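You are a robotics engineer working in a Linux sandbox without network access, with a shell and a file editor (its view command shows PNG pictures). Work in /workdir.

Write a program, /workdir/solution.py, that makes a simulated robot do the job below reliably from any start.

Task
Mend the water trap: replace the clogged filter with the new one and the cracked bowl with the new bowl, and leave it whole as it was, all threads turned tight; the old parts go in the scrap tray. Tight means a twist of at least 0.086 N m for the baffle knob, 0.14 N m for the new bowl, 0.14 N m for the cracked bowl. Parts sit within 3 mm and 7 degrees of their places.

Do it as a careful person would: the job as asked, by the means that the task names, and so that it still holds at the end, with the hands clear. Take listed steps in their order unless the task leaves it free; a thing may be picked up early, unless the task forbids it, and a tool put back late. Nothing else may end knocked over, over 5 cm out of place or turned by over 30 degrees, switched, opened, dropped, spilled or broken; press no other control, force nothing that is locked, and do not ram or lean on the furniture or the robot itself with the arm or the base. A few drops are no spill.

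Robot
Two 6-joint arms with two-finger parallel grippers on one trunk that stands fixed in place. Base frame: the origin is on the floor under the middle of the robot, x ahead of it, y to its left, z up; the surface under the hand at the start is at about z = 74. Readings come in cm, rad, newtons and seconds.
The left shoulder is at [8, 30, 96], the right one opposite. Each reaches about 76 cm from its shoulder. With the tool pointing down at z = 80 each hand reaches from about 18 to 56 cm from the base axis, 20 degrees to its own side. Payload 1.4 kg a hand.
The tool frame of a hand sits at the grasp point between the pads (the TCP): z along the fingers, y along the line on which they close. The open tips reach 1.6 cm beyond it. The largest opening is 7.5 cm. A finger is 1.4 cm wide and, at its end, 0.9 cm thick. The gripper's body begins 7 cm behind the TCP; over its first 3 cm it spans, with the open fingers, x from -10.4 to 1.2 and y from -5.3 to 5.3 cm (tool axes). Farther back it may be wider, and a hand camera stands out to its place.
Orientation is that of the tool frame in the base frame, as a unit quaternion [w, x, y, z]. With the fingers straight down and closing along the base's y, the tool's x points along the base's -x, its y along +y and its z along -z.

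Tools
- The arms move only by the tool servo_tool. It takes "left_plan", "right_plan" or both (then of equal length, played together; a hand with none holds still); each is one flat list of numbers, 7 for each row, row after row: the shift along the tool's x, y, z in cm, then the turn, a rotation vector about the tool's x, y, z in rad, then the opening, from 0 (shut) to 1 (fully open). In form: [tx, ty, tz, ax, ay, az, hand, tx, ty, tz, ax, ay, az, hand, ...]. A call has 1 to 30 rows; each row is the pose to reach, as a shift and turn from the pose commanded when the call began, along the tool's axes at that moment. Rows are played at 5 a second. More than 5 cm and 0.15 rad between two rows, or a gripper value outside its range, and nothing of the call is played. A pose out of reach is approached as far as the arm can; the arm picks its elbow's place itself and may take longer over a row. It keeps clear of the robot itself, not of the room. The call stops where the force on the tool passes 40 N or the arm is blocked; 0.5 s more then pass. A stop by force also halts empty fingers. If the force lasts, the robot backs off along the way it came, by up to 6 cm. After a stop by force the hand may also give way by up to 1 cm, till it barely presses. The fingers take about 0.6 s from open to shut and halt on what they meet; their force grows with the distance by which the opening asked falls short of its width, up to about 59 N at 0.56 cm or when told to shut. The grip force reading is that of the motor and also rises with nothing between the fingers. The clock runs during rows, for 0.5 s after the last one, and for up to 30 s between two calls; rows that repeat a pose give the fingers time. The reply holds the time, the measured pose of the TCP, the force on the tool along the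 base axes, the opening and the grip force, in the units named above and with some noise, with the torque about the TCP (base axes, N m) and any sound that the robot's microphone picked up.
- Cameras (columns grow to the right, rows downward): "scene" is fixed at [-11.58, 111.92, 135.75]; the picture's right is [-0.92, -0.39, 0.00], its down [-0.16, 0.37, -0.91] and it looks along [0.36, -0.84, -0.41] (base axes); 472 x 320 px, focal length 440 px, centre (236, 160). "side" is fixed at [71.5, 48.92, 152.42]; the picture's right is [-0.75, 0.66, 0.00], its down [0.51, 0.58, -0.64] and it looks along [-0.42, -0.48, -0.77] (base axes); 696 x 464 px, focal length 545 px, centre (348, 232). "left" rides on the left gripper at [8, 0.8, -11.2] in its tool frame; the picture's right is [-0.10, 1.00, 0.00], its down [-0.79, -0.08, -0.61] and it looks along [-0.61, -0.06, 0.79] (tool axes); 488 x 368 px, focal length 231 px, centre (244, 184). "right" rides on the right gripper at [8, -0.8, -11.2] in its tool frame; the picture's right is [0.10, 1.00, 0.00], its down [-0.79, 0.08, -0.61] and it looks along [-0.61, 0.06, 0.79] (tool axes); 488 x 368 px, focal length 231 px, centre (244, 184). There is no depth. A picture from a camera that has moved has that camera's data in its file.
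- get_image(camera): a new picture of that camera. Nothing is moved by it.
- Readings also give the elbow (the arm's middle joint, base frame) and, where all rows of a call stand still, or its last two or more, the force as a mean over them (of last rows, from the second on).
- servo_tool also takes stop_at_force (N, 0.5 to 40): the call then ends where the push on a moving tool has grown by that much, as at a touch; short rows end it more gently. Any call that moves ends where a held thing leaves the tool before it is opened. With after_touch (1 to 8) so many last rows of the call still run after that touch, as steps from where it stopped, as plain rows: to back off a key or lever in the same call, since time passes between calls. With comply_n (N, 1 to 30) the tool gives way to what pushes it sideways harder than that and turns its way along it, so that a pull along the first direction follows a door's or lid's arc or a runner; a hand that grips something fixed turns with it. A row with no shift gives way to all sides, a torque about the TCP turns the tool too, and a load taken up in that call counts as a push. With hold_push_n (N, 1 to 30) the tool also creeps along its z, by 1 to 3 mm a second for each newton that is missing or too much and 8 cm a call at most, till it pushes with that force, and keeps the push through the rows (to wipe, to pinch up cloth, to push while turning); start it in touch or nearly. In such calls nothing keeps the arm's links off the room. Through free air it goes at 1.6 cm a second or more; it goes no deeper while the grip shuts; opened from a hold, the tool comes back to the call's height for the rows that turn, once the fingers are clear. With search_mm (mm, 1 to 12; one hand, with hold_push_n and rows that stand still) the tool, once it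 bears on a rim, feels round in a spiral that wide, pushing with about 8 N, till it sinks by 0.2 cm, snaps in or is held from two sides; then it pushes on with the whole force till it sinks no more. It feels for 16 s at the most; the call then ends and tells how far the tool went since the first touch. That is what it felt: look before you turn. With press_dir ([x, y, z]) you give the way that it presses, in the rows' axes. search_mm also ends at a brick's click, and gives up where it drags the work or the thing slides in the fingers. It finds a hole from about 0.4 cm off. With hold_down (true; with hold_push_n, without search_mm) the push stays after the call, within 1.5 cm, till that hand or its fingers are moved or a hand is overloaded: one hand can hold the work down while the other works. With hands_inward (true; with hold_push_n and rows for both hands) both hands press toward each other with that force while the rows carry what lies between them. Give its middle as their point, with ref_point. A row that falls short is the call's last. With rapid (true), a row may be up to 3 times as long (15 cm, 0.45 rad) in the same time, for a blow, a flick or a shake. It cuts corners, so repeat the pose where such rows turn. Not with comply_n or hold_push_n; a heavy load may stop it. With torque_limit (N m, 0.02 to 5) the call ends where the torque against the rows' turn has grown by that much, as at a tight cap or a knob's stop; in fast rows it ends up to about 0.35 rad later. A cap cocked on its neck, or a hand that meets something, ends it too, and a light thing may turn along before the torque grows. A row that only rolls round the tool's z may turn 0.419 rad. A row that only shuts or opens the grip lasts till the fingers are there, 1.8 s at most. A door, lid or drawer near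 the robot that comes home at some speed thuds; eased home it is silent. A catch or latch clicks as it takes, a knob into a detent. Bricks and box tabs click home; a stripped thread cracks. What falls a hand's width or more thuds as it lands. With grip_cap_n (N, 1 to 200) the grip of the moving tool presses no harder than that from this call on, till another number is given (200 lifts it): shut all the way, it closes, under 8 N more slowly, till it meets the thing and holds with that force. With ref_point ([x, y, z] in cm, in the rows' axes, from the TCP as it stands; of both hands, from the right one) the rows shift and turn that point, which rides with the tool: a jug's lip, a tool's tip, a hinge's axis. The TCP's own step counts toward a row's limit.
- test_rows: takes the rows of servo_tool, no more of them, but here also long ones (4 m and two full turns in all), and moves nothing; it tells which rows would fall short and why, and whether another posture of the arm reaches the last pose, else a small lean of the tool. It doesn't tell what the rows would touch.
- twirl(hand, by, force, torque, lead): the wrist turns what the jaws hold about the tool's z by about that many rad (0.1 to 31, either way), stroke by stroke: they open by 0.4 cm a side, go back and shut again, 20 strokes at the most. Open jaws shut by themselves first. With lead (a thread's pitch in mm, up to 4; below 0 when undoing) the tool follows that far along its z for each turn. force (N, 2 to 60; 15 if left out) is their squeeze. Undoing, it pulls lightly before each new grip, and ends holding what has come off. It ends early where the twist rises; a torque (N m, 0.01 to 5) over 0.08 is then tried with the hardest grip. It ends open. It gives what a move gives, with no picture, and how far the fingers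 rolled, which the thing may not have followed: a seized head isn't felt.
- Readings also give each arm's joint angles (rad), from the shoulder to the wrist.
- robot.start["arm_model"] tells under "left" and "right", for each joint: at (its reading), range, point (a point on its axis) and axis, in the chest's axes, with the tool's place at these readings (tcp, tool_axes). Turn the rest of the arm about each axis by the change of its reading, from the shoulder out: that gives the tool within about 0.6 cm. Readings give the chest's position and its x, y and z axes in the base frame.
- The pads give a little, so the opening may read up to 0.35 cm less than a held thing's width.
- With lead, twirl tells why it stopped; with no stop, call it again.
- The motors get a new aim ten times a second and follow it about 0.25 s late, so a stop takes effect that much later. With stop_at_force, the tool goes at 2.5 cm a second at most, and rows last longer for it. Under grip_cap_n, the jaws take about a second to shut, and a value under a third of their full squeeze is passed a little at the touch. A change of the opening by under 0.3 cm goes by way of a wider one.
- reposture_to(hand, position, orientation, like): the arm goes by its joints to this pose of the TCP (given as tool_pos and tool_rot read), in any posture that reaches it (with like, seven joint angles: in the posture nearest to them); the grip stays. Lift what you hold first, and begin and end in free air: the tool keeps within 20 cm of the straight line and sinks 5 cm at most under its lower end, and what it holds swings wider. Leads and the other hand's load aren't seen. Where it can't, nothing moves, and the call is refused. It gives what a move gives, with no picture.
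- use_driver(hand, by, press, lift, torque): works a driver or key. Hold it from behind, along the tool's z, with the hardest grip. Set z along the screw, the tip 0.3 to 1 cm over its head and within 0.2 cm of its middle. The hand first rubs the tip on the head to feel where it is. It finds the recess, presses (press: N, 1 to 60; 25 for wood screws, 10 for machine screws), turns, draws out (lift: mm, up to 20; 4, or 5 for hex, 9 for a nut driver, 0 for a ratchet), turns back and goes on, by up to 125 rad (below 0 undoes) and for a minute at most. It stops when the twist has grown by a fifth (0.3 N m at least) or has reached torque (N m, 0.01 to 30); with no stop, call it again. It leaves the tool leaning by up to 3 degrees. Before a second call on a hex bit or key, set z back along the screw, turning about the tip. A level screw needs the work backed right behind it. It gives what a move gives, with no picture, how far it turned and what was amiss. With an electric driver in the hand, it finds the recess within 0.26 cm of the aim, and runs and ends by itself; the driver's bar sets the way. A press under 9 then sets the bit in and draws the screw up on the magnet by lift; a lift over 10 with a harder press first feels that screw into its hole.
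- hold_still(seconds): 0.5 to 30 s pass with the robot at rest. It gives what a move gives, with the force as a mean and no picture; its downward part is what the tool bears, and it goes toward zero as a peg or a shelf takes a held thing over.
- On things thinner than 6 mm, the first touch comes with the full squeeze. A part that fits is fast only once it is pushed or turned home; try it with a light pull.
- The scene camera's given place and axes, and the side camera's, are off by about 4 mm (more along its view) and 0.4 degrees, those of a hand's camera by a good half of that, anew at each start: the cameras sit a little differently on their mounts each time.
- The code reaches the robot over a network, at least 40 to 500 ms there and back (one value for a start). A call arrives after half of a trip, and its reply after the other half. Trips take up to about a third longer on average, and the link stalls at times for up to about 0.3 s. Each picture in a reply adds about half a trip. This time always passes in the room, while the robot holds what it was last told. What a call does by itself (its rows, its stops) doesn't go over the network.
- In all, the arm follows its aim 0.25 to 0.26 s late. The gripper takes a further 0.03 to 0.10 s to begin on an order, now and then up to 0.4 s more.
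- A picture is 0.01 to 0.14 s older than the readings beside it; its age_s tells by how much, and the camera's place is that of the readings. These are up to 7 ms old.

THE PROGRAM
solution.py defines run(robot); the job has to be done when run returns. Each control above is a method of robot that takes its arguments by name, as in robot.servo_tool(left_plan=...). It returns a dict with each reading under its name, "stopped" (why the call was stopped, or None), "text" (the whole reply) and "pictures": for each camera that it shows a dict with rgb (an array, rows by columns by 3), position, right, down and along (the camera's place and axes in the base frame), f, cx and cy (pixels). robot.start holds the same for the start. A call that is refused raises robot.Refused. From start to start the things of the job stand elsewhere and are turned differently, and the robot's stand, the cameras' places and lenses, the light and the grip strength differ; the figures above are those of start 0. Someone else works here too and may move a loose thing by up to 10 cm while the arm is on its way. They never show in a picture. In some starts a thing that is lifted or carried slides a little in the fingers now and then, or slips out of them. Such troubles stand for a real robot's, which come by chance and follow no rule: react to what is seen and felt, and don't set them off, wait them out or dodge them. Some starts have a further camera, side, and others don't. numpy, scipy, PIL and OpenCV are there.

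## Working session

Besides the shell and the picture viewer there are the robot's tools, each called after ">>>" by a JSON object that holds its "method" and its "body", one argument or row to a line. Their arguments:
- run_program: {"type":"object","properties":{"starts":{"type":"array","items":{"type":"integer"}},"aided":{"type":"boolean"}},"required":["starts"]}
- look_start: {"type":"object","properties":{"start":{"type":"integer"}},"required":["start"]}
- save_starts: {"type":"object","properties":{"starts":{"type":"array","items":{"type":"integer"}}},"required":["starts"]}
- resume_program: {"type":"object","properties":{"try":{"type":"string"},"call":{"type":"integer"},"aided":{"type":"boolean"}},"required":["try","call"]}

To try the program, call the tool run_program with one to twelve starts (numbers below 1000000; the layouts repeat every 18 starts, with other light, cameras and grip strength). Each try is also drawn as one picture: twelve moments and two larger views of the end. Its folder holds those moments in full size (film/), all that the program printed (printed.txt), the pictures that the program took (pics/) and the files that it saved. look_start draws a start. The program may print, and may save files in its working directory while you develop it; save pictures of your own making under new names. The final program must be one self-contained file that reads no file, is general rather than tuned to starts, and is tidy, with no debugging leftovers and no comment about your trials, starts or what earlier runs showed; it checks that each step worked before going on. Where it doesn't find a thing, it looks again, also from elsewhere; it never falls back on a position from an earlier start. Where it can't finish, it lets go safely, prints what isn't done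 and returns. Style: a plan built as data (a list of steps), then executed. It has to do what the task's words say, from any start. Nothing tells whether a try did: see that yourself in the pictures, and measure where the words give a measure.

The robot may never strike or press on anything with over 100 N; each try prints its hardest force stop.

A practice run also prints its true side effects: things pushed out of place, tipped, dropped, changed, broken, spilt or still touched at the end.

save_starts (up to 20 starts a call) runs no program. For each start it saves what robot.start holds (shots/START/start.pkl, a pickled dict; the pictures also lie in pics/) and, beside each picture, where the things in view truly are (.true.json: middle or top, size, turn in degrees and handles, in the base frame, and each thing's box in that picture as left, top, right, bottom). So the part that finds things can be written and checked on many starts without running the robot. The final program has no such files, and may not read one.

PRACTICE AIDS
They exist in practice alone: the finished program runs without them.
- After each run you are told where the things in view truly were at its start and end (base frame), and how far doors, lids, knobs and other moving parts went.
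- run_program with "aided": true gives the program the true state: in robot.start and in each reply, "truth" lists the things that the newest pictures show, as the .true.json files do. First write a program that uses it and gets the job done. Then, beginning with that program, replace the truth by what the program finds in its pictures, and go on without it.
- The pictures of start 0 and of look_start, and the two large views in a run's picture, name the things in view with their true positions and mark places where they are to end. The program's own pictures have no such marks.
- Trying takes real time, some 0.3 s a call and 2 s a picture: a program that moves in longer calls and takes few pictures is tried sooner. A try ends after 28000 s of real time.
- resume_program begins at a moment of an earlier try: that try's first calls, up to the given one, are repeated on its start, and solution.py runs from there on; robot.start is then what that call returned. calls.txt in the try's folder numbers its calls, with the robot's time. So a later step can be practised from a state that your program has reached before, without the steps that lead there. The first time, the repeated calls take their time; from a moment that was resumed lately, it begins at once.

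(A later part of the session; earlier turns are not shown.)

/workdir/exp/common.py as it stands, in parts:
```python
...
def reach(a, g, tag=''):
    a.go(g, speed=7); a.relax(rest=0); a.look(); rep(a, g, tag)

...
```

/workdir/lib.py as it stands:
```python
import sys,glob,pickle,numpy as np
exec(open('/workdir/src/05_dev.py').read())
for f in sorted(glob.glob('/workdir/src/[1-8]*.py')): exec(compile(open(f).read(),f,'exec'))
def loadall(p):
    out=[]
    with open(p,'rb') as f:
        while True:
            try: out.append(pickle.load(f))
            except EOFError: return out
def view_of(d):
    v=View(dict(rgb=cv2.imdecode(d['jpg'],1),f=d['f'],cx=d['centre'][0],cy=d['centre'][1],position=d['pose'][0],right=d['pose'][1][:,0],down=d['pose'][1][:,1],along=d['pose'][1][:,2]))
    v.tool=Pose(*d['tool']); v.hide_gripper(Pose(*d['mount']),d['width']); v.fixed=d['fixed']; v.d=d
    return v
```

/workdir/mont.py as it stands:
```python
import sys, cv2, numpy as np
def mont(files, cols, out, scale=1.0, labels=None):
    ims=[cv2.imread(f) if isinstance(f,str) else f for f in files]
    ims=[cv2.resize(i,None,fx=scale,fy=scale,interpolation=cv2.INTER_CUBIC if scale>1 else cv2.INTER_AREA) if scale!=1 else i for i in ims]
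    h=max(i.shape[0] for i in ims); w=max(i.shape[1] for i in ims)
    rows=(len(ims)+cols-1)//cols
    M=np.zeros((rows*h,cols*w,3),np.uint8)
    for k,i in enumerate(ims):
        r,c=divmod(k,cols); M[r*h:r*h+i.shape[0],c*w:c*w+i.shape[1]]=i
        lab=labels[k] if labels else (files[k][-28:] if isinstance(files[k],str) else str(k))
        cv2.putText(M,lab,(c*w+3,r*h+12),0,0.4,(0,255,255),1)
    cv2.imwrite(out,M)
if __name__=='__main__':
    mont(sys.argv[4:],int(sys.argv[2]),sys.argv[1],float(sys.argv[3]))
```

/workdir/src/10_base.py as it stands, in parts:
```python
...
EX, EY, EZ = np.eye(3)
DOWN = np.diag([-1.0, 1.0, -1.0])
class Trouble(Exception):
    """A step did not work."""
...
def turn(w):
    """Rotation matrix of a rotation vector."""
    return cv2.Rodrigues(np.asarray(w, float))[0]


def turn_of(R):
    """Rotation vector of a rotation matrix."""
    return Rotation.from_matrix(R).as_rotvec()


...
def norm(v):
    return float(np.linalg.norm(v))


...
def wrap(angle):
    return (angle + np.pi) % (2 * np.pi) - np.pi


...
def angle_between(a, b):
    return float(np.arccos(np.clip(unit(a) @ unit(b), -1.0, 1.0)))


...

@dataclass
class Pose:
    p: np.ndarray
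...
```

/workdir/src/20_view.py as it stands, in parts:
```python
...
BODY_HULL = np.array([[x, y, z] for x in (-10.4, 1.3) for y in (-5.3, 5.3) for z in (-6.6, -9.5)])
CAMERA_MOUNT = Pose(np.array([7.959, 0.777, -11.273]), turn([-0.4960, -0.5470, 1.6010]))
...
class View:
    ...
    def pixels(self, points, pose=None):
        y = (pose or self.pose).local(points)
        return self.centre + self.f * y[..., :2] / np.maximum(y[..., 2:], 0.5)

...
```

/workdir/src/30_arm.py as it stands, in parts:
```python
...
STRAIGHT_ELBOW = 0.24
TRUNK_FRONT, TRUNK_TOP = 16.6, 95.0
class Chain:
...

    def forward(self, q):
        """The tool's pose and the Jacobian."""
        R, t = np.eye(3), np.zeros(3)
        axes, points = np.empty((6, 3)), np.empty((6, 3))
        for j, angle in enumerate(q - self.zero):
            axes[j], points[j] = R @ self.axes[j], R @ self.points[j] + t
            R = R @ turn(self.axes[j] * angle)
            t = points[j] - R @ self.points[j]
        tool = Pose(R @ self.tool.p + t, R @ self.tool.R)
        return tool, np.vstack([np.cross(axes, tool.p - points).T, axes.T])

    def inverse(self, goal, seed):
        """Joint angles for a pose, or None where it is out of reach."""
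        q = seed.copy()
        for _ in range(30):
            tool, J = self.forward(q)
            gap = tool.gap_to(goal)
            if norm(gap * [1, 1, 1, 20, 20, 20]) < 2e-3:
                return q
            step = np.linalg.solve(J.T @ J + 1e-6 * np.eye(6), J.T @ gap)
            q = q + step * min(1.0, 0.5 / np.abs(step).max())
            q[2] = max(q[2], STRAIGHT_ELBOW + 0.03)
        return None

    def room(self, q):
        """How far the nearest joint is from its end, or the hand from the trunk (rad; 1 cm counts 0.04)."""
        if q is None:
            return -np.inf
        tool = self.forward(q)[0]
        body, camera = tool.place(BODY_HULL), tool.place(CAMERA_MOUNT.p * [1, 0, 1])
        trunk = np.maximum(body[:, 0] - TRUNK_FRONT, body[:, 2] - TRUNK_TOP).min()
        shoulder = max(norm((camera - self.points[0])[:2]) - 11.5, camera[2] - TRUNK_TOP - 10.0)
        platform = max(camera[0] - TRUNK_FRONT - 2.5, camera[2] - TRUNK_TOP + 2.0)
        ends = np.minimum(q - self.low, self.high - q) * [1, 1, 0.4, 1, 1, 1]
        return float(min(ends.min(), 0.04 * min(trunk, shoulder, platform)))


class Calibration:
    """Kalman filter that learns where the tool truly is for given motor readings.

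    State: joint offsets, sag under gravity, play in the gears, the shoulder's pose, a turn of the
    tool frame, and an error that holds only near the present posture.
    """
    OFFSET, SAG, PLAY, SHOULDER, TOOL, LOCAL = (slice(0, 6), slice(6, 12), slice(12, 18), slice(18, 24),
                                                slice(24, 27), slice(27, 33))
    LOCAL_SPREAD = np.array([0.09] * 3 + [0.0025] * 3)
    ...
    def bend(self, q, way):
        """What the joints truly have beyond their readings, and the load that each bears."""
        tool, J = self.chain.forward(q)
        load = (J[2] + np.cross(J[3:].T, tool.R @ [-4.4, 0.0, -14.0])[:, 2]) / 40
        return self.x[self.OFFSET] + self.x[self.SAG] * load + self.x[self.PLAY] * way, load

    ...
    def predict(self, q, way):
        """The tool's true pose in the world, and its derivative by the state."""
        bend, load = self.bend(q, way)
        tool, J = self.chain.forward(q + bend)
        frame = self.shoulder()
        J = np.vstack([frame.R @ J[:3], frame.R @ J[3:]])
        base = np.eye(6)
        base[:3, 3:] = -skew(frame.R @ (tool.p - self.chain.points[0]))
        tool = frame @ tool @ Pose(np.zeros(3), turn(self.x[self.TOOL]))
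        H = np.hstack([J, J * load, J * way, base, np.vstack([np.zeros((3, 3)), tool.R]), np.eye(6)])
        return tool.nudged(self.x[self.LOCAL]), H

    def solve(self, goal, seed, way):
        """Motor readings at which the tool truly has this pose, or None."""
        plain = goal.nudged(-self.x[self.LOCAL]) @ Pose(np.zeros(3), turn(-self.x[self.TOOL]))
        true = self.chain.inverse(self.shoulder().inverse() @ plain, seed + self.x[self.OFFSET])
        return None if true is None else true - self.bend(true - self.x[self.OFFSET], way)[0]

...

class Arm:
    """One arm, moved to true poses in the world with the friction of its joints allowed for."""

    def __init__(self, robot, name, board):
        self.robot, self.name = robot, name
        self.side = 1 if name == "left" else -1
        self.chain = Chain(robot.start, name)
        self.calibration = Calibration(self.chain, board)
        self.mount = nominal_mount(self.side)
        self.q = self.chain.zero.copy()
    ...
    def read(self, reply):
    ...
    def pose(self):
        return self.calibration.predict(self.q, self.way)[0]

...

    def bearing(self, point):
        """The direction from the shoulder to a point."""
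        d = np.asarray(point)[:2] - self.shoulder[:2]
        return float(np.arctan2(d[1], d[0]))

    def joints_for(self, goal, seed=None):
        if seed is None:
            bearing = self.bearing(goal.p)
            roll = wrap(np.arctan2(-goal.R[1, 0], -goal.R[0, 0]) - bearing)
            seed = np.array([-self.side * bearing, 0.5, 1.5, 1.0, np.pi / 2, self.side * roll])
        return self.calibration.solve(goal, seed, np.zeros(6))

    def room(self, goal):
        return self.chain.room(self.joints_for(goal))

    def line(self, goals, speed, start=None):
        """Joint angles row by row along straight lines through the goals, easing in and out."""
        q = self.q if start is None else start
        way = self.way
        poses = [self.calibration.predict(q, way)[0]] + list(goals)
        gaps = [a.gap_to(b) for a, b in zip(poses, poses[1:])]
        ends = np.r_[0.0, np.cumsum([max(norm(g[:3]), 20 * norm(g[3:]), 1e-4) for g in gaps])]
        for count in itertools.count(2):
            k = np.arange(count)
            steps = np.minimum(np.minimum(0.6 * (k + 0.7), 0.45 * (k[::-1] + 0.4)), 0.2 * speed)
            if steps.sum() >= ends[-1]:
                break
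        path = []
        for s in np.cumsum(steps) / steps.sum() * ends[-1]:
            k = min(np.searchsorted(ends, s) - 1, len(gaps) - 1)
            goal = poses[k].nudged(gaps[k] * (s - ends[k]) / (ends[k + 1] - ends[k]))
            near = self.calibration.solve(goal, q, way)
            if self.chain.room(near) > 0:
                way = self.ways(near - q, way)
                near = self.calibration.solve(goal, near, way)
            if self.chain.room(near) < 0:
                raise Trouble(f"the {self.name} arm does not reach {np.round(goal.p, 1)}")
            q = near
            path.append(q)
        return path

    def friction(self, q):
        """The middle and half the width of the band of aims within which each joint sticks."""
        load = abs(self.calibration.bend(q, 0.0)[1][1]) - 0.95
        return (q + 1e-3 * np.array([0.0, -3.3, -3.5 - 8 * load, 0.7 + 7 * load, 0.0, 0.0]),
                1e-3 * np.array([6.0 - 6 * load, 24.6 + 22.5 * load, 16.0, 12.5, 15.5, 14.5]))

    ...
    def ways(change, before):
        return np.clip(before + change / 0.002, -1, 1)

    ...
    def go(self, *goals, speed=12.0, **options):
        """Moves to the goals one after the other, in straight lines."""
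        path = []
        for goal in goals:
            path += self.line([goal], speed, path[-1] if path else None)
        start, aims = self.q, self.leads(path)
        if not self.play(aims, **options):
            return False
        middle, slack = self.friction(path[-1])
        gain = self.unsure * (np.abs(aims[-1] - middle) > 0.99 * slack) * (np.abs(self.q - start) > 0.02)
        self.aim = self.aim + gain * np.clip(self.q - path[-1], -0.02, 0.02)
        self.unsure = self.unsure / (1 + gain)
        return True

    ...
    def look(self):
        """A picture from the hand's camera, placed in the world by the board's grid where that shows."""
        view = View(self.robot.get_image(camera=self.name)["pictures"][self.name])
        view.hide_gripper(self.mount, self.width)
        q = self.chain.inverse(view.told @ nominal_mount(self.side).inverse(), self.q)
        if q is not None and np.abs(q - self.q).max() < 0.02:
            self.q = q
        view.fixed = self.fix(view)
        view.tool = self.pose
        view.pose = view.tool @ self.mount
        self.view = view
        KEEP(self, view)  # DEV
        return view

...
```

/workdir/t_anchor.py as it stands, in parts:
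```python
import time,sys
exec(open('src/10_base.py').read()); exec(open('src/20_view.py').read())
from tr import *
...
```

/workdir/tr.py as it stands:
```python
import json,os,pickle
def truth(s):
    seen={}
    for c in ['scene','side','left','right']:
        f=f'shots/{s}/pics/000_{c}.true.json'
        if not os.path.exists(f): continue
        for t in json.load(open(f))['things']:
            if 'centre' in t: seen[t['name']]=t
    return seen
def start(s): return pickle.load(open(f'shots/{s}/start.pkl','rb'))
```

View /workdir/view/a.png

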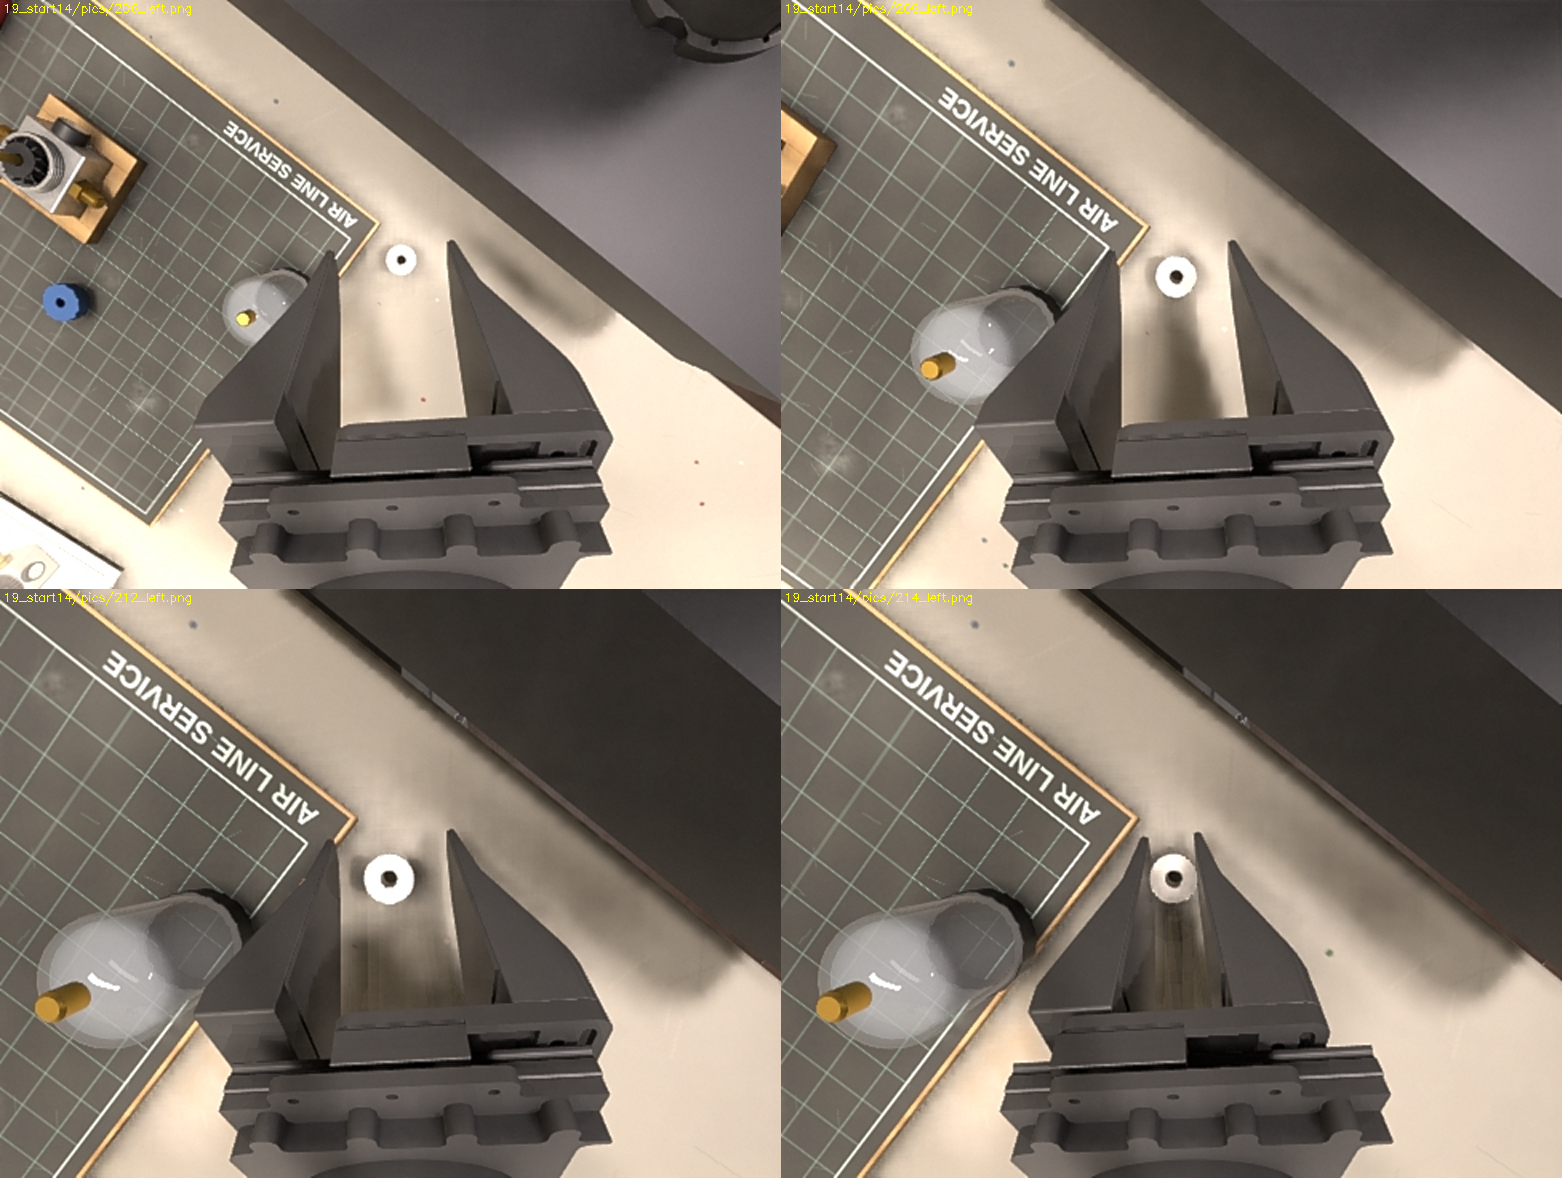

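```bash
cd /workdir; cat > t3.py <<'E'
from lib import *
from mont import mont
import tr
V=[view_of(d) for d in loadall('runs/019_start14/views.pkl')]
W=[view_of(d) for d in loadall('runs/015_start14/views.pkl')]
def crop(v,c,rings,half=60,S=5,boxes=()):
    c=np.array(c,float); m=v.pixels(c+EZ*np.mean([h for h,r in rings])); o=np.round(m-half).astype(int)
    im=cv2.copyMakeBorder(v.rgb.astype(np.uint8)[...,::-1],200,200,200,200,0)[o[1]+200:o[1]+200+2*half,o[0]+200:o[0]+200+2*half]
    im=cv2.resize(im,None,fx=S,fy=S,interpolation=cv2.INTER_CUBIC); im=(255*(im/255.)**0.7).astype(np.uint8)
    a=np.linspace(0,2*np.pi,24,endpoint=False)
    for h,r in rings:
        for p in (v.pixels(c+np.c_[r*np.cos(a),r*np.sin(a),h+0*a])-o)*S: cv2.circle(im,tuple(int(x) for x in p),1,(0,255,0),-1)
    for hx,hy,z in boxes:
        for sx in (1,-1):
            for sy in (1,-1): cv2.circle(im,tuple(int(x) for x in (v.pixels(c+[sx*hx,sy*hy,z])-o)*S),3,(0,0,255),-1)
    return im
R=[(0,2.2),(1.0,2.2),(4.6,2.02),(5.4,1.6),(6.0,0.33),(7.2,0.33)]
ims=[crop(V[2],(-6.8,18,0),R),crop(V[3],(-6.8,18,0),R,75,4)]
ims+=[crop(W[k],(-5,1.5,0),[(h+3,r) for h,r in R],75,4,[(3.2,3.2,1.1)]) for k in (0,)]
T=[(4.2,1.3),(7.3,0.3),(7.5,0.2)]
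ims+=[crop(V[1],(-5,1.5,0),T,60,5,[(3.2,3.2,1.1),(2.2,2.2,2.6)]),crop(W[-1],(-5,1.5,0),T,60,5,[(3.2,3.2,1.1),(2.2,2.2,2.6)]),crop(W[-7],(-5,1.5,0),T,60,5,[(3.2,3.2,1.1),(2.2,2.2,2.6)])]
mont(ims,3,'view/a.png')
for s in (0,3,6,10,14,17): print(s,{k:(v['centre'],v['size'],v['tilt'],v['foot_top_z']) for k,v in tr.truth(s).items() if 'leaf' in k})
E
python3 t3.py
```

```text
Traceback (most recent call last):
  File "/workdir/t3.py", line 21, in <module>
    ims+=[crop(V[1],(-5,1.5,0),T,60,5,[(3.2,3.2,1.1),(2.2,2.2,2.6)]),crop(W[-1],(-5,1.5,0),T,60,5,[(3.2,3.2,1.1),(2.2,2.2,2.6)]),crop(W[-7],(-5,1.5,0),T,60,5,[(3.2,3.2,1.1),(2.2,2.2,2.6)])]
          ~~~~^^^^^^^^^^^^^^^^^^^^^^^^^^^^^^^^^^^^^^^^^^^^^^^^^^^^^^
  File "/workdir/t3.py", line 9, in crop
    im=cv2.resize(im,None,fx=S,fy=S,interpolation=cv2.INTER_CUBIC); im=(255*(im/255.)**0.7).astype(np.uint8)
cv2.error: OpenCV(4.12.0) /io/opencv/modules/imgproc/src/resize.cpp:4208: error: (-215:Assertion failed) !ssize.empty() in function 'resize'
```

View /workdir/view/a.png

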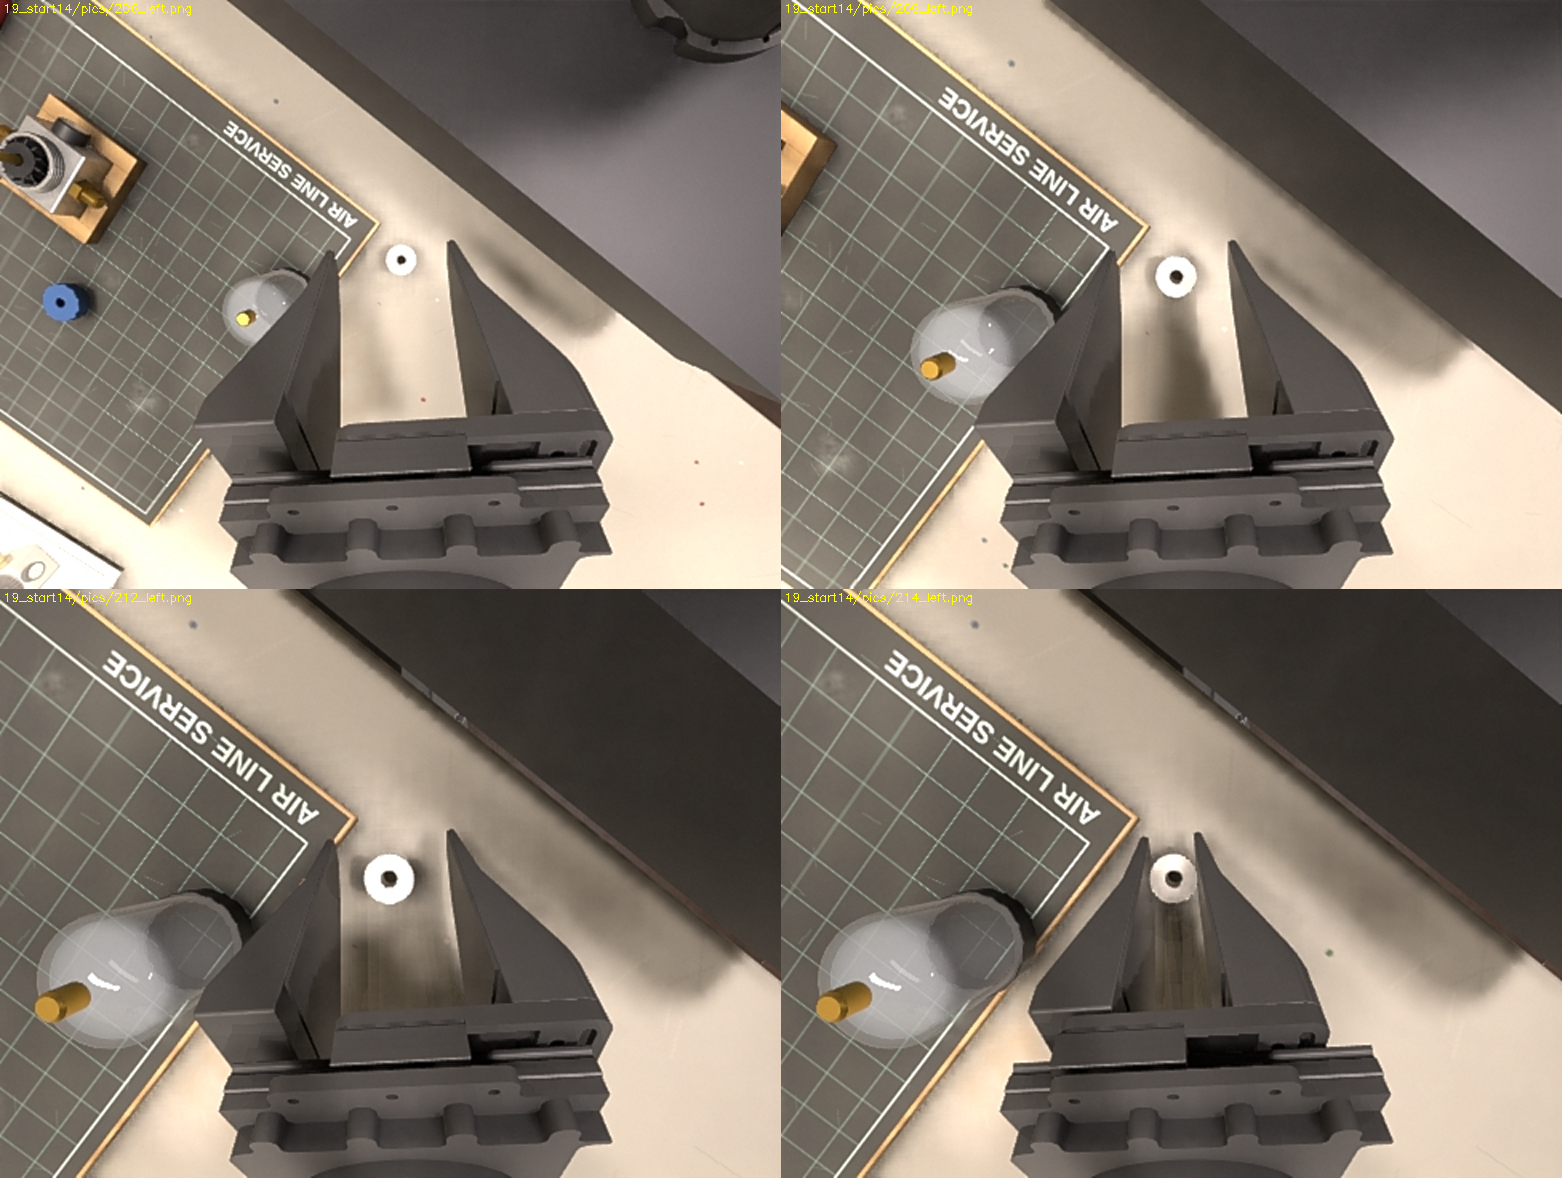

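```bash
cd /workdir; python3 - <<'E'
s=open('t3.py').read()
s=s.replace("ims+=[crop(V[1],(-5,1.5,0),T,60,5,[(3.2,3.2,1.1),(2.2,2.2,2.6)]),crop(W[-1],(-5,1.5,0),T,60,5,[(3.2,3.2,1.1),(2.2,2.2,2.6)]),crop(W[-7],(-5,1.5,0),T,60,5,[(3.2,3.2,1.1),(2.2,2.2,2.6)])]",
"X=[view_of(d) for d in loadall('runs/018_start14/views.pkl')]\nims+=[crop(v,(-5,1.5,0),T,60,5,[(3.2,3.2,1.1),(2.2,2.2,2.6)]) for v in (X[4],W[-7],W[-1])]").replace("mont(ims,3,'view/a.png')","mont(ims,3,'view/a.png',0.8)")
open('t3.py','w').write(s)
E
python3 t3.py
```

```text
0 {'trap leaflet': ([65.9, 9.9, 87.3], [42.0, 19.3, 26.5], 0, [74.0, 100.5])}
3 {}
6 {}
10 {}
14 {'trap leaflet': ([66.8, 4.8, 87.3], [42.0, 19.3, 26.5], 0, [74.0, 100.5])}
17 {}
```

View /workdir/view/a.png

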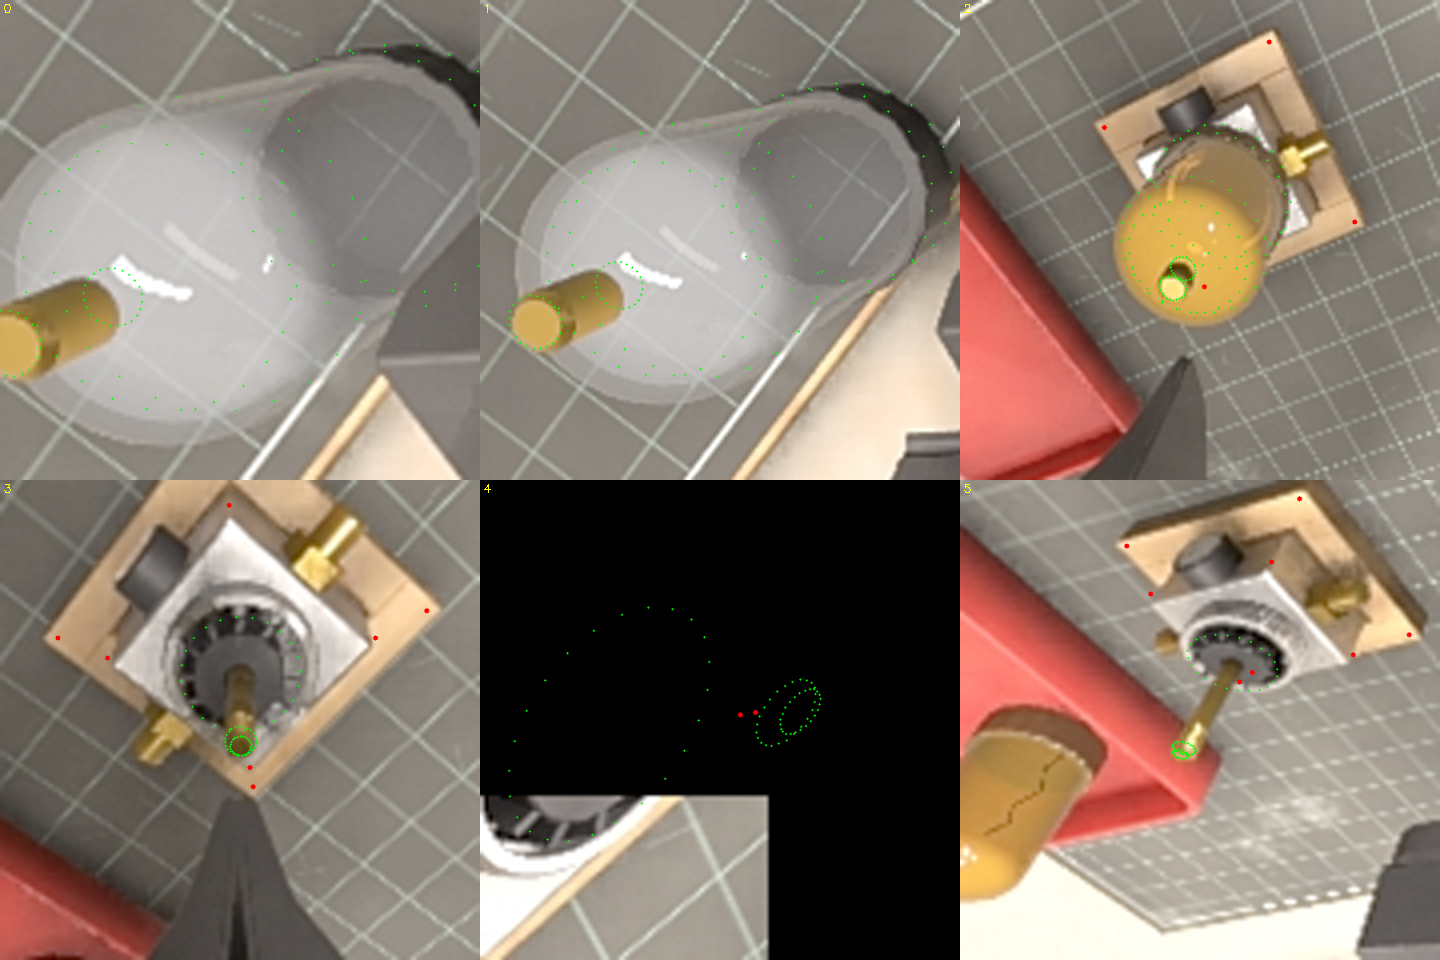

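```bash
cd /workdir; mkdir -p old; cp -r src old/src_ctx2; python3 - <<'E'
p='src/10_base.py'; s=open(p).read()
i=s.index('@dataclass\nclass Pose:')
s=s[:i]+'''def transposed(M):
    return np.swapaxes(M, -1, -2)


@dataclass
class Pose:
    """A place and an orientation, or a batch of them."""
    p: np.ndarray
    R: np.ndarray

    def __matmul__(self, other):
        return Pose(self.p + (self.R @ other.p[..., None])[..., 0], self.R @ other.R)

    def __getitem__(self, k):
        return Pose(self.p[k], self.R[k])

    def inverse(self):
        return Pose(-(transposed(self.R) @ self.p[..., None])[..., 0], transposed(self.R))

    def place(self, points):
        return (self.p if self.p.ndim == 1 else self.p[:, None]) + np.asarray(points, float) @ transposed(self.R)

    def local(self, points):
        return (np.asarray(points, float) - self.p) @ self.R

    def moved(self, shift):
        return Pose(self.p + shift, self.R)

    def nudged(self, d):
        """Shifted by d[:3] and turned about its own origin by d[3:], in the outer frame's axes."""
        return Pose(self.p + d[:3], turn(d[3:]) @ self.R)

    def gap_to(self, other):
        return np.concatenate([other.p - self.p, turn_of(other.R @ transposed(self.R))], -1)

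    @property
    def axis(self):
        return self.R[..., 2]


def batch(poses):
    return Pose(np.array([pose.p for pose in poses]), np.array([pose.R for pose in poses]))


def turned(w):
    return Pose(np.zeros(3), turn(w))


def along(foot, axis=EZ):
    """A frame at foot with z along the axis and y level."""
    bearing = np.arctan2(axis[1], axis[0])
    return Pose(np.asarray(foot, float), turn(EZ * bearing) @ turn(EY * angle_between(axis, EZ)))


def hand_pose(p, yaw, lean=0.0):
    """Fingers down at p with the camera looking towards yaw; a positive lean brings the camera over p."""
    return Pose(np.asarray(p, float), turn(EZ * yaw) @ turn(EY * lean) @ DOWN)
'''
open(p,'w').write(s)

p='src/30_arm.py'; s=open(p).read()
i=s.index('    def forward(self, q):'); j=s.index('class Calibration:')
s=s[:i]+'''    def forward(self, q):
        """The tool's pose and the Jacobian."""
        R, t = np.broadcast_to(np.eye(3), q.shape[:-1] + (3, 3)), np.zeros(3)
        axes, points = np.empty((2,) + q.shape + (3,))
        for j, K in enumerate(map(skew, self.axes)):
            angle = q[..., j, None, None] - self.zero[j]
            axes[..., j, :], points[..., j, :] = R @ self.axes[j], R @ self.points[j] + t
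            R = R @ (np.eye(3) + np.sin(angle) * K + (1 - np.cos(angle)) * (K @ K))
            t = points[..., j, :] - R @ self.points[j]
        tool = Pose(R @ self.tool.p + t, R @ self.tool.R)
        return tool, transposed(np.concatenate([np.cross(axes, tool.p[..., None, :] - points), axes], -1))

    def inverse(self, goal, seed):
        """Joint angles for a pose, not a number where it is out of reach."""
        q = seed.copy()
        for _ in range(25):
            tool, J = self.forward(q)
            gap = tool.gap_to(goal)
            there = np.abs(gap * [1, 1, 1, 20, 20, 20]).max(-1, keepdims=True) < 2e-3
            if there.all():
                break
            step = np.linalg.solve(transposed(J) @ J + 1e-6 * np.eye(6), transposed(J) @ gap[..., None])[..., 0]
            q = q + step / np.maximum(1.0, np.abs(step).max(-1, keepdims=True) / 0.5)
            q[..., 2] = np.maximum(q[..., 2], STRAIGHT_ELBOW + 0.03)
        return np.where(there, q, np.nan)

    def room(self, q):
        """How far the nearest joint is from its end, or the hand from the trunk (rad; 1 cm counts 0.04)."""
        tool = self.forward(q)[0]
        body, camera = tool.place(BODY_HULL), tool.place([CAMERA_MOUNT.p * [1, 0, 1]])[..., 0, :]
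        trunk = np.maximum(body[..., 0] - TRUNK_FRONT, body[..., 2] - TRUNK_TOP).min(-1)
        shoulder = np.linalg.norm((camera - self.points[0])[..., :2], axis=-1) - 11.5
        shoulder = np.maximum(shoulder, camera[..., 2] - TRUNK_TOP - 10.0)
        platform = np.maximum(camera[..., 0] - TRUNK_FRONT - 2.5, camera[..., 2] - TRUNK_TOP + 2.0)
        ends = (np.minimum(q - self.low, self.high - q) * [1, 1, 0.4, 1, 1, 1]).min(-1)
        return np.nan_to_num(np.minimum(ends, 0.04 * np.min([trunk, shoulder, platform], 0)), nan=-9.0)


'''+s[j:]
s=s.replace("load = (J[2] + np.cross(J[3:].T, tool.R @ [-4.4, 0.0, -14.0])[:, 2]) / 40",
"weight_at = (tool.R @ [-4.4, 0.0, -14.0])[..., None, :]\n        load = (J[..., 2, :] + np.cross(transposed(J[..., 3:, :]), weight_at)[..., 2]) / 40")
s=s.replace('''"""Motor readings at which the tool truly has this pose, or None."""''','''"""Motor readings at which the tool truly has this pose."""''')
s=s.replace("@ Pose(np.zeros(3), turn(-self.x[self.TOOL]))","@ turned(-self.x[self.TOOL])").replace("@ Pose(np.zeros(3), turn(self.x[self.TOOL]))","@ turned(self.x[self.TOOL])")
s=s.replace("return None if true is None else true - self.bend","return true - self.bend")
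i=s.index('    def bearing(self, point):'); j=s.index('    def friction(self, q):')
s=s[:i]+'''    def bearing(self, point):
        """The direction from the shoulder to a point."""
        d = np.asarray(point) - self.shoulder
        return np.arctan2(d[..., 1], d[..., 0])

    def joints_for(self, goal):
        bearing = self.bearing(goal.place([[-4.4, 0.0, -18.0]])[..., 0, :])
        roll = wrap(np.arctan2(-goal.R[..., 0, 1], goal.R[..., 1, 1]) - bearing)
        seed = np.stack(np.broadcast_arrays(-self.side * bearing, 0.5, 1.5, 1.0, np.pi / 2, self.side * roll), -1)
        return self.calibration.solve(goal, seed, np.zeros(6))

    def room(self, goal):
        return self.chain.room(self.joints_for(goal))

    def line(self, goals, speed, start=None):
        """Joint angles row by row along straight lines through the goals."""
        q = self.q if start is None else start
        way, least = self.way, min(self.chain.room(q) - 0.01, 0.0)
        poses = [self.calibration.predict(q, way)[0]] + list(goals)
        gaps = [a.gap_to(b) for a, b in zip(poses, poses[1:])]
        ends = np.r_[0.0, np.cumsum([max(norm(g[:3]), 20 * norm(g[3:]), 1e-4) for g in gaps])]
        path = []
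        for s in eased(ends[-1], speed) * ends[-1]:
            k = min(np.searchsorted(ends, s) - 1, len(gaps) - 1)
            goal = poses[k].nudged(gaps[k] * (s - ends[k]) / (ends[k + 1] - ends[k]))
            near = self.calibration.solve(goal, q, way)
            if self.chain.room(near) < least:
                raise Trouble(f"the {self.name} arm does not reach {np.round(goal.p, 1)}")
            way = self.ways(near - q, way)
            q = near - self.calibration.x[Calibration.PLAY] * (way - self.ways(np.zeros(6), way))
            q = self.calibration.solve(goal, near, way)
            path.append(q if np.isfinite(q).all() else near)
            q = path[-1]
        return path

    def arch(self, end, lift, speed=16.0):
        """Joint angles row by row, straight to the end's but with the arm raised on the way."""
        change = end - self.q
        s = eased(norm(change * [40, 40, 30, 20, 20, 20]) + 60 * lift, speed)
        bump = np.sin(np.pi / 2 * np.minimum(np.minimum(s, 1 - s) / 0.3, 1.0))
        slow = s - lift / (lift + 0.1) * np.sin(2 * np.pi * s) / (2 * np.pi)
        return self.q + slow[:, None] * change - lift * bump[:, None] * np.eye(6)[1]

'''+s[j:]
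s=s.replace("            q = near - self.calibration.x[Calibration.PLAY] * (way - self.ways(np.zeros(6), way))\n","")
s=s.replace("class Arm:\n",'''def eased(length, speed):
    """The share of a way that lies behind after each row, starting and ending gently."""
    for count in itertools.count(2):
        k = np.arange(count)
        steps = np.minimum(np.minimum(0.6 * (k + 0.7), 0.45 * (k[::-1] + 0.4)), 0.2 * speed)
        if steps.sum() >= length:
            return np.cumsum(steps) / steps.sum()


class Arm:
''')
s=s.replace("if q is not None and np.abs(q - self.q).max() < 0.02:","if np.abs(q - self.q).max() < 0.02:")
# split go into go + follow
s=s.replace('''            path += self.line([goal], speed, path[-1] if path else None)
        start, aims''','''            path += self.line([goal], speed, path[-1] if path else None)
        return self.follow(path, **options)

    def follow(self, path, **options):
        start, aims''')
open(p,'w').write(s)
E
cat > t4.py <<'E'
from lib import *
import tr,time
class R: start=tr.start(6)
for n in ('left','right'):
    a=Arm(R,n,[50.5,0,75])
    print(n,a.chain.low,a.chain.high)
    for lean in (-0.8,-0.55,-0.3,0,0.3,0.55,0.8):
        ys=np.arange(-2.4,2.41,0.3)+a.bearing([-5,1.5,0])
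        t=time.time(); r=a.room(batch([hand_pose([-5,1.5,7],y,lean) for y in ys])); print(lean,np.round(np.maximum(r,-1),2),'%.3f'%(time.time()-t))
t=time.time(); p=a.line([hand_pose([-15,-10,12],0.3)],10); print(len(p),time.time()-t)
print(np.round(a.arch(p[-1],0.2),2)[::3])
for n in ('left','right'):
    a=Arm(R,n,[0,0,0]); q=a.joints_for(hand_pose([35,0,80],0)); 
    print(a.chain.forward(q)[0].p, a.chain.forward(q-0.1*np.eye(6)[1])[0].p)
E
python3 t4.py
```

```text
left [-2.58 -1.54  0.24 -1.54  0.03 -2.06] [3.02 2.06 3.05 1.54 3.11 2.06]
-0.8 [-1.   -1.   -1.    0.28  0.45  0.56  0.48  0.44  0.43  0.44  0.48  0.53  0.45  0.28 -1.   -1.   -1.  ] 0.050
-0.55 [-1.   -1.    0.03  0.31  0.41  0.48  0.53  0.56  0.55  0.56  0.53  0.48  0.41  0.31  0.03 -1.   -1.  ] 0.048
-0.3 [-0.37 -0.07  0.23  0.31  0.35  0.37  0.39  0.41  0.41  0.41  0.39  0.37  0.35  0.31  0.23 -0.07 -0.37] 0.012
0 [-0.28  0.04  0.34  0.29  0.23  0.16  0.07 -1.   -1.   -1.    0.07  0.16  0.23  0.29  0.34  0.04 -0.28] 0.047
0.3 [-0.22  0.12  0.37  0.23 -1.   -1.   -1.   -1.   -1.   -1.   -1.   -1.   -1.    0.23  0.37  0.12 -0.22] 0.044
0.55 [-0.21  0.16  0.38  0.1  -1.   -1.   -1.   -1.   -1.   -1.   -1.   -1.   -1.    0.1   0.38  0.16 -0.21] 0.046
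0.8 [-0.25  0.17  0.37 -1.   -1.   -1.   -1.   -1.   -1.   -1.   -1.   -1.   -1.   -1.    0.37  0.17 -0.25] 0.047
right [-2.58 -1.54  0.24 -1.54  0.03 -2.06] [3.02 2.06 3.05 1.54 3.11 2.06]
-0.8 [-1.   -1.   -1.    0.18  0.4   0.52  0.51  0.48  0.46  0.48  0.52  0.53  0.4   0.18 -1.   -1.   -1.  ] 0.060
-0.55 [-1.   -1.   -1.    0.23  0.35  0.43  0.49  0.52  0.53  0.52  0.49  0.43  0.35  0.23 -1.   -1.   -1.  ] 0.048
-0.3 [-1.   -0.07  0.15  0.23  0.27  0.31  0.33  0.35  0.35  0.35  0.33  0.31  0.27  0.23  0.15 -0.07 -1.  ] 0.047
0 [-0.28  0.04  0.27  0.2   0.1  -1.   -1.   -1.   -1.   -1.   -1.   -1.    0.09  0.2   0.27  0.04 -0.28] 0.053
0.3 [-0.22  0.11  0.31  0.11 -1.   -1.   -1.   -1.   -1.   -1.   -1.   -1.   -1.    0.11  0.31  0.11 -0.22] 0.054
0.55 [-0.22  0.15  0.32 -1.   -1.   -1.   -1.   -1.   -1.   -1.   -1.   -1.   -1.   -1.    0.32  0.15 -0.22] 0.047
0.8 [-0.26  0.16  0.31 -1.   -1.   -1.   -1.   -1.   -1.   -1.   -1.   -1.   -1.   -1.    0.31  0.16 -0.26] 0.049
10 0.08456873893737793
[[0.58 0.31 1.45 1.35 1.57 0.56]
 [0.58 0.18 1.47 1.32 1.57 0.53]
 [0.57 0.27 1.52 1.15 1.57 0.37]
 [0.56 0.41 1.56 1.05 1.57 0.28]
 [0.56 0.54 1.56 1.03 1.57 0.26]]
[35.  0. 80.] [36.04 -0.93 84.04]
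[35. -0. 80.] [36.04  0.93 84.03]
```

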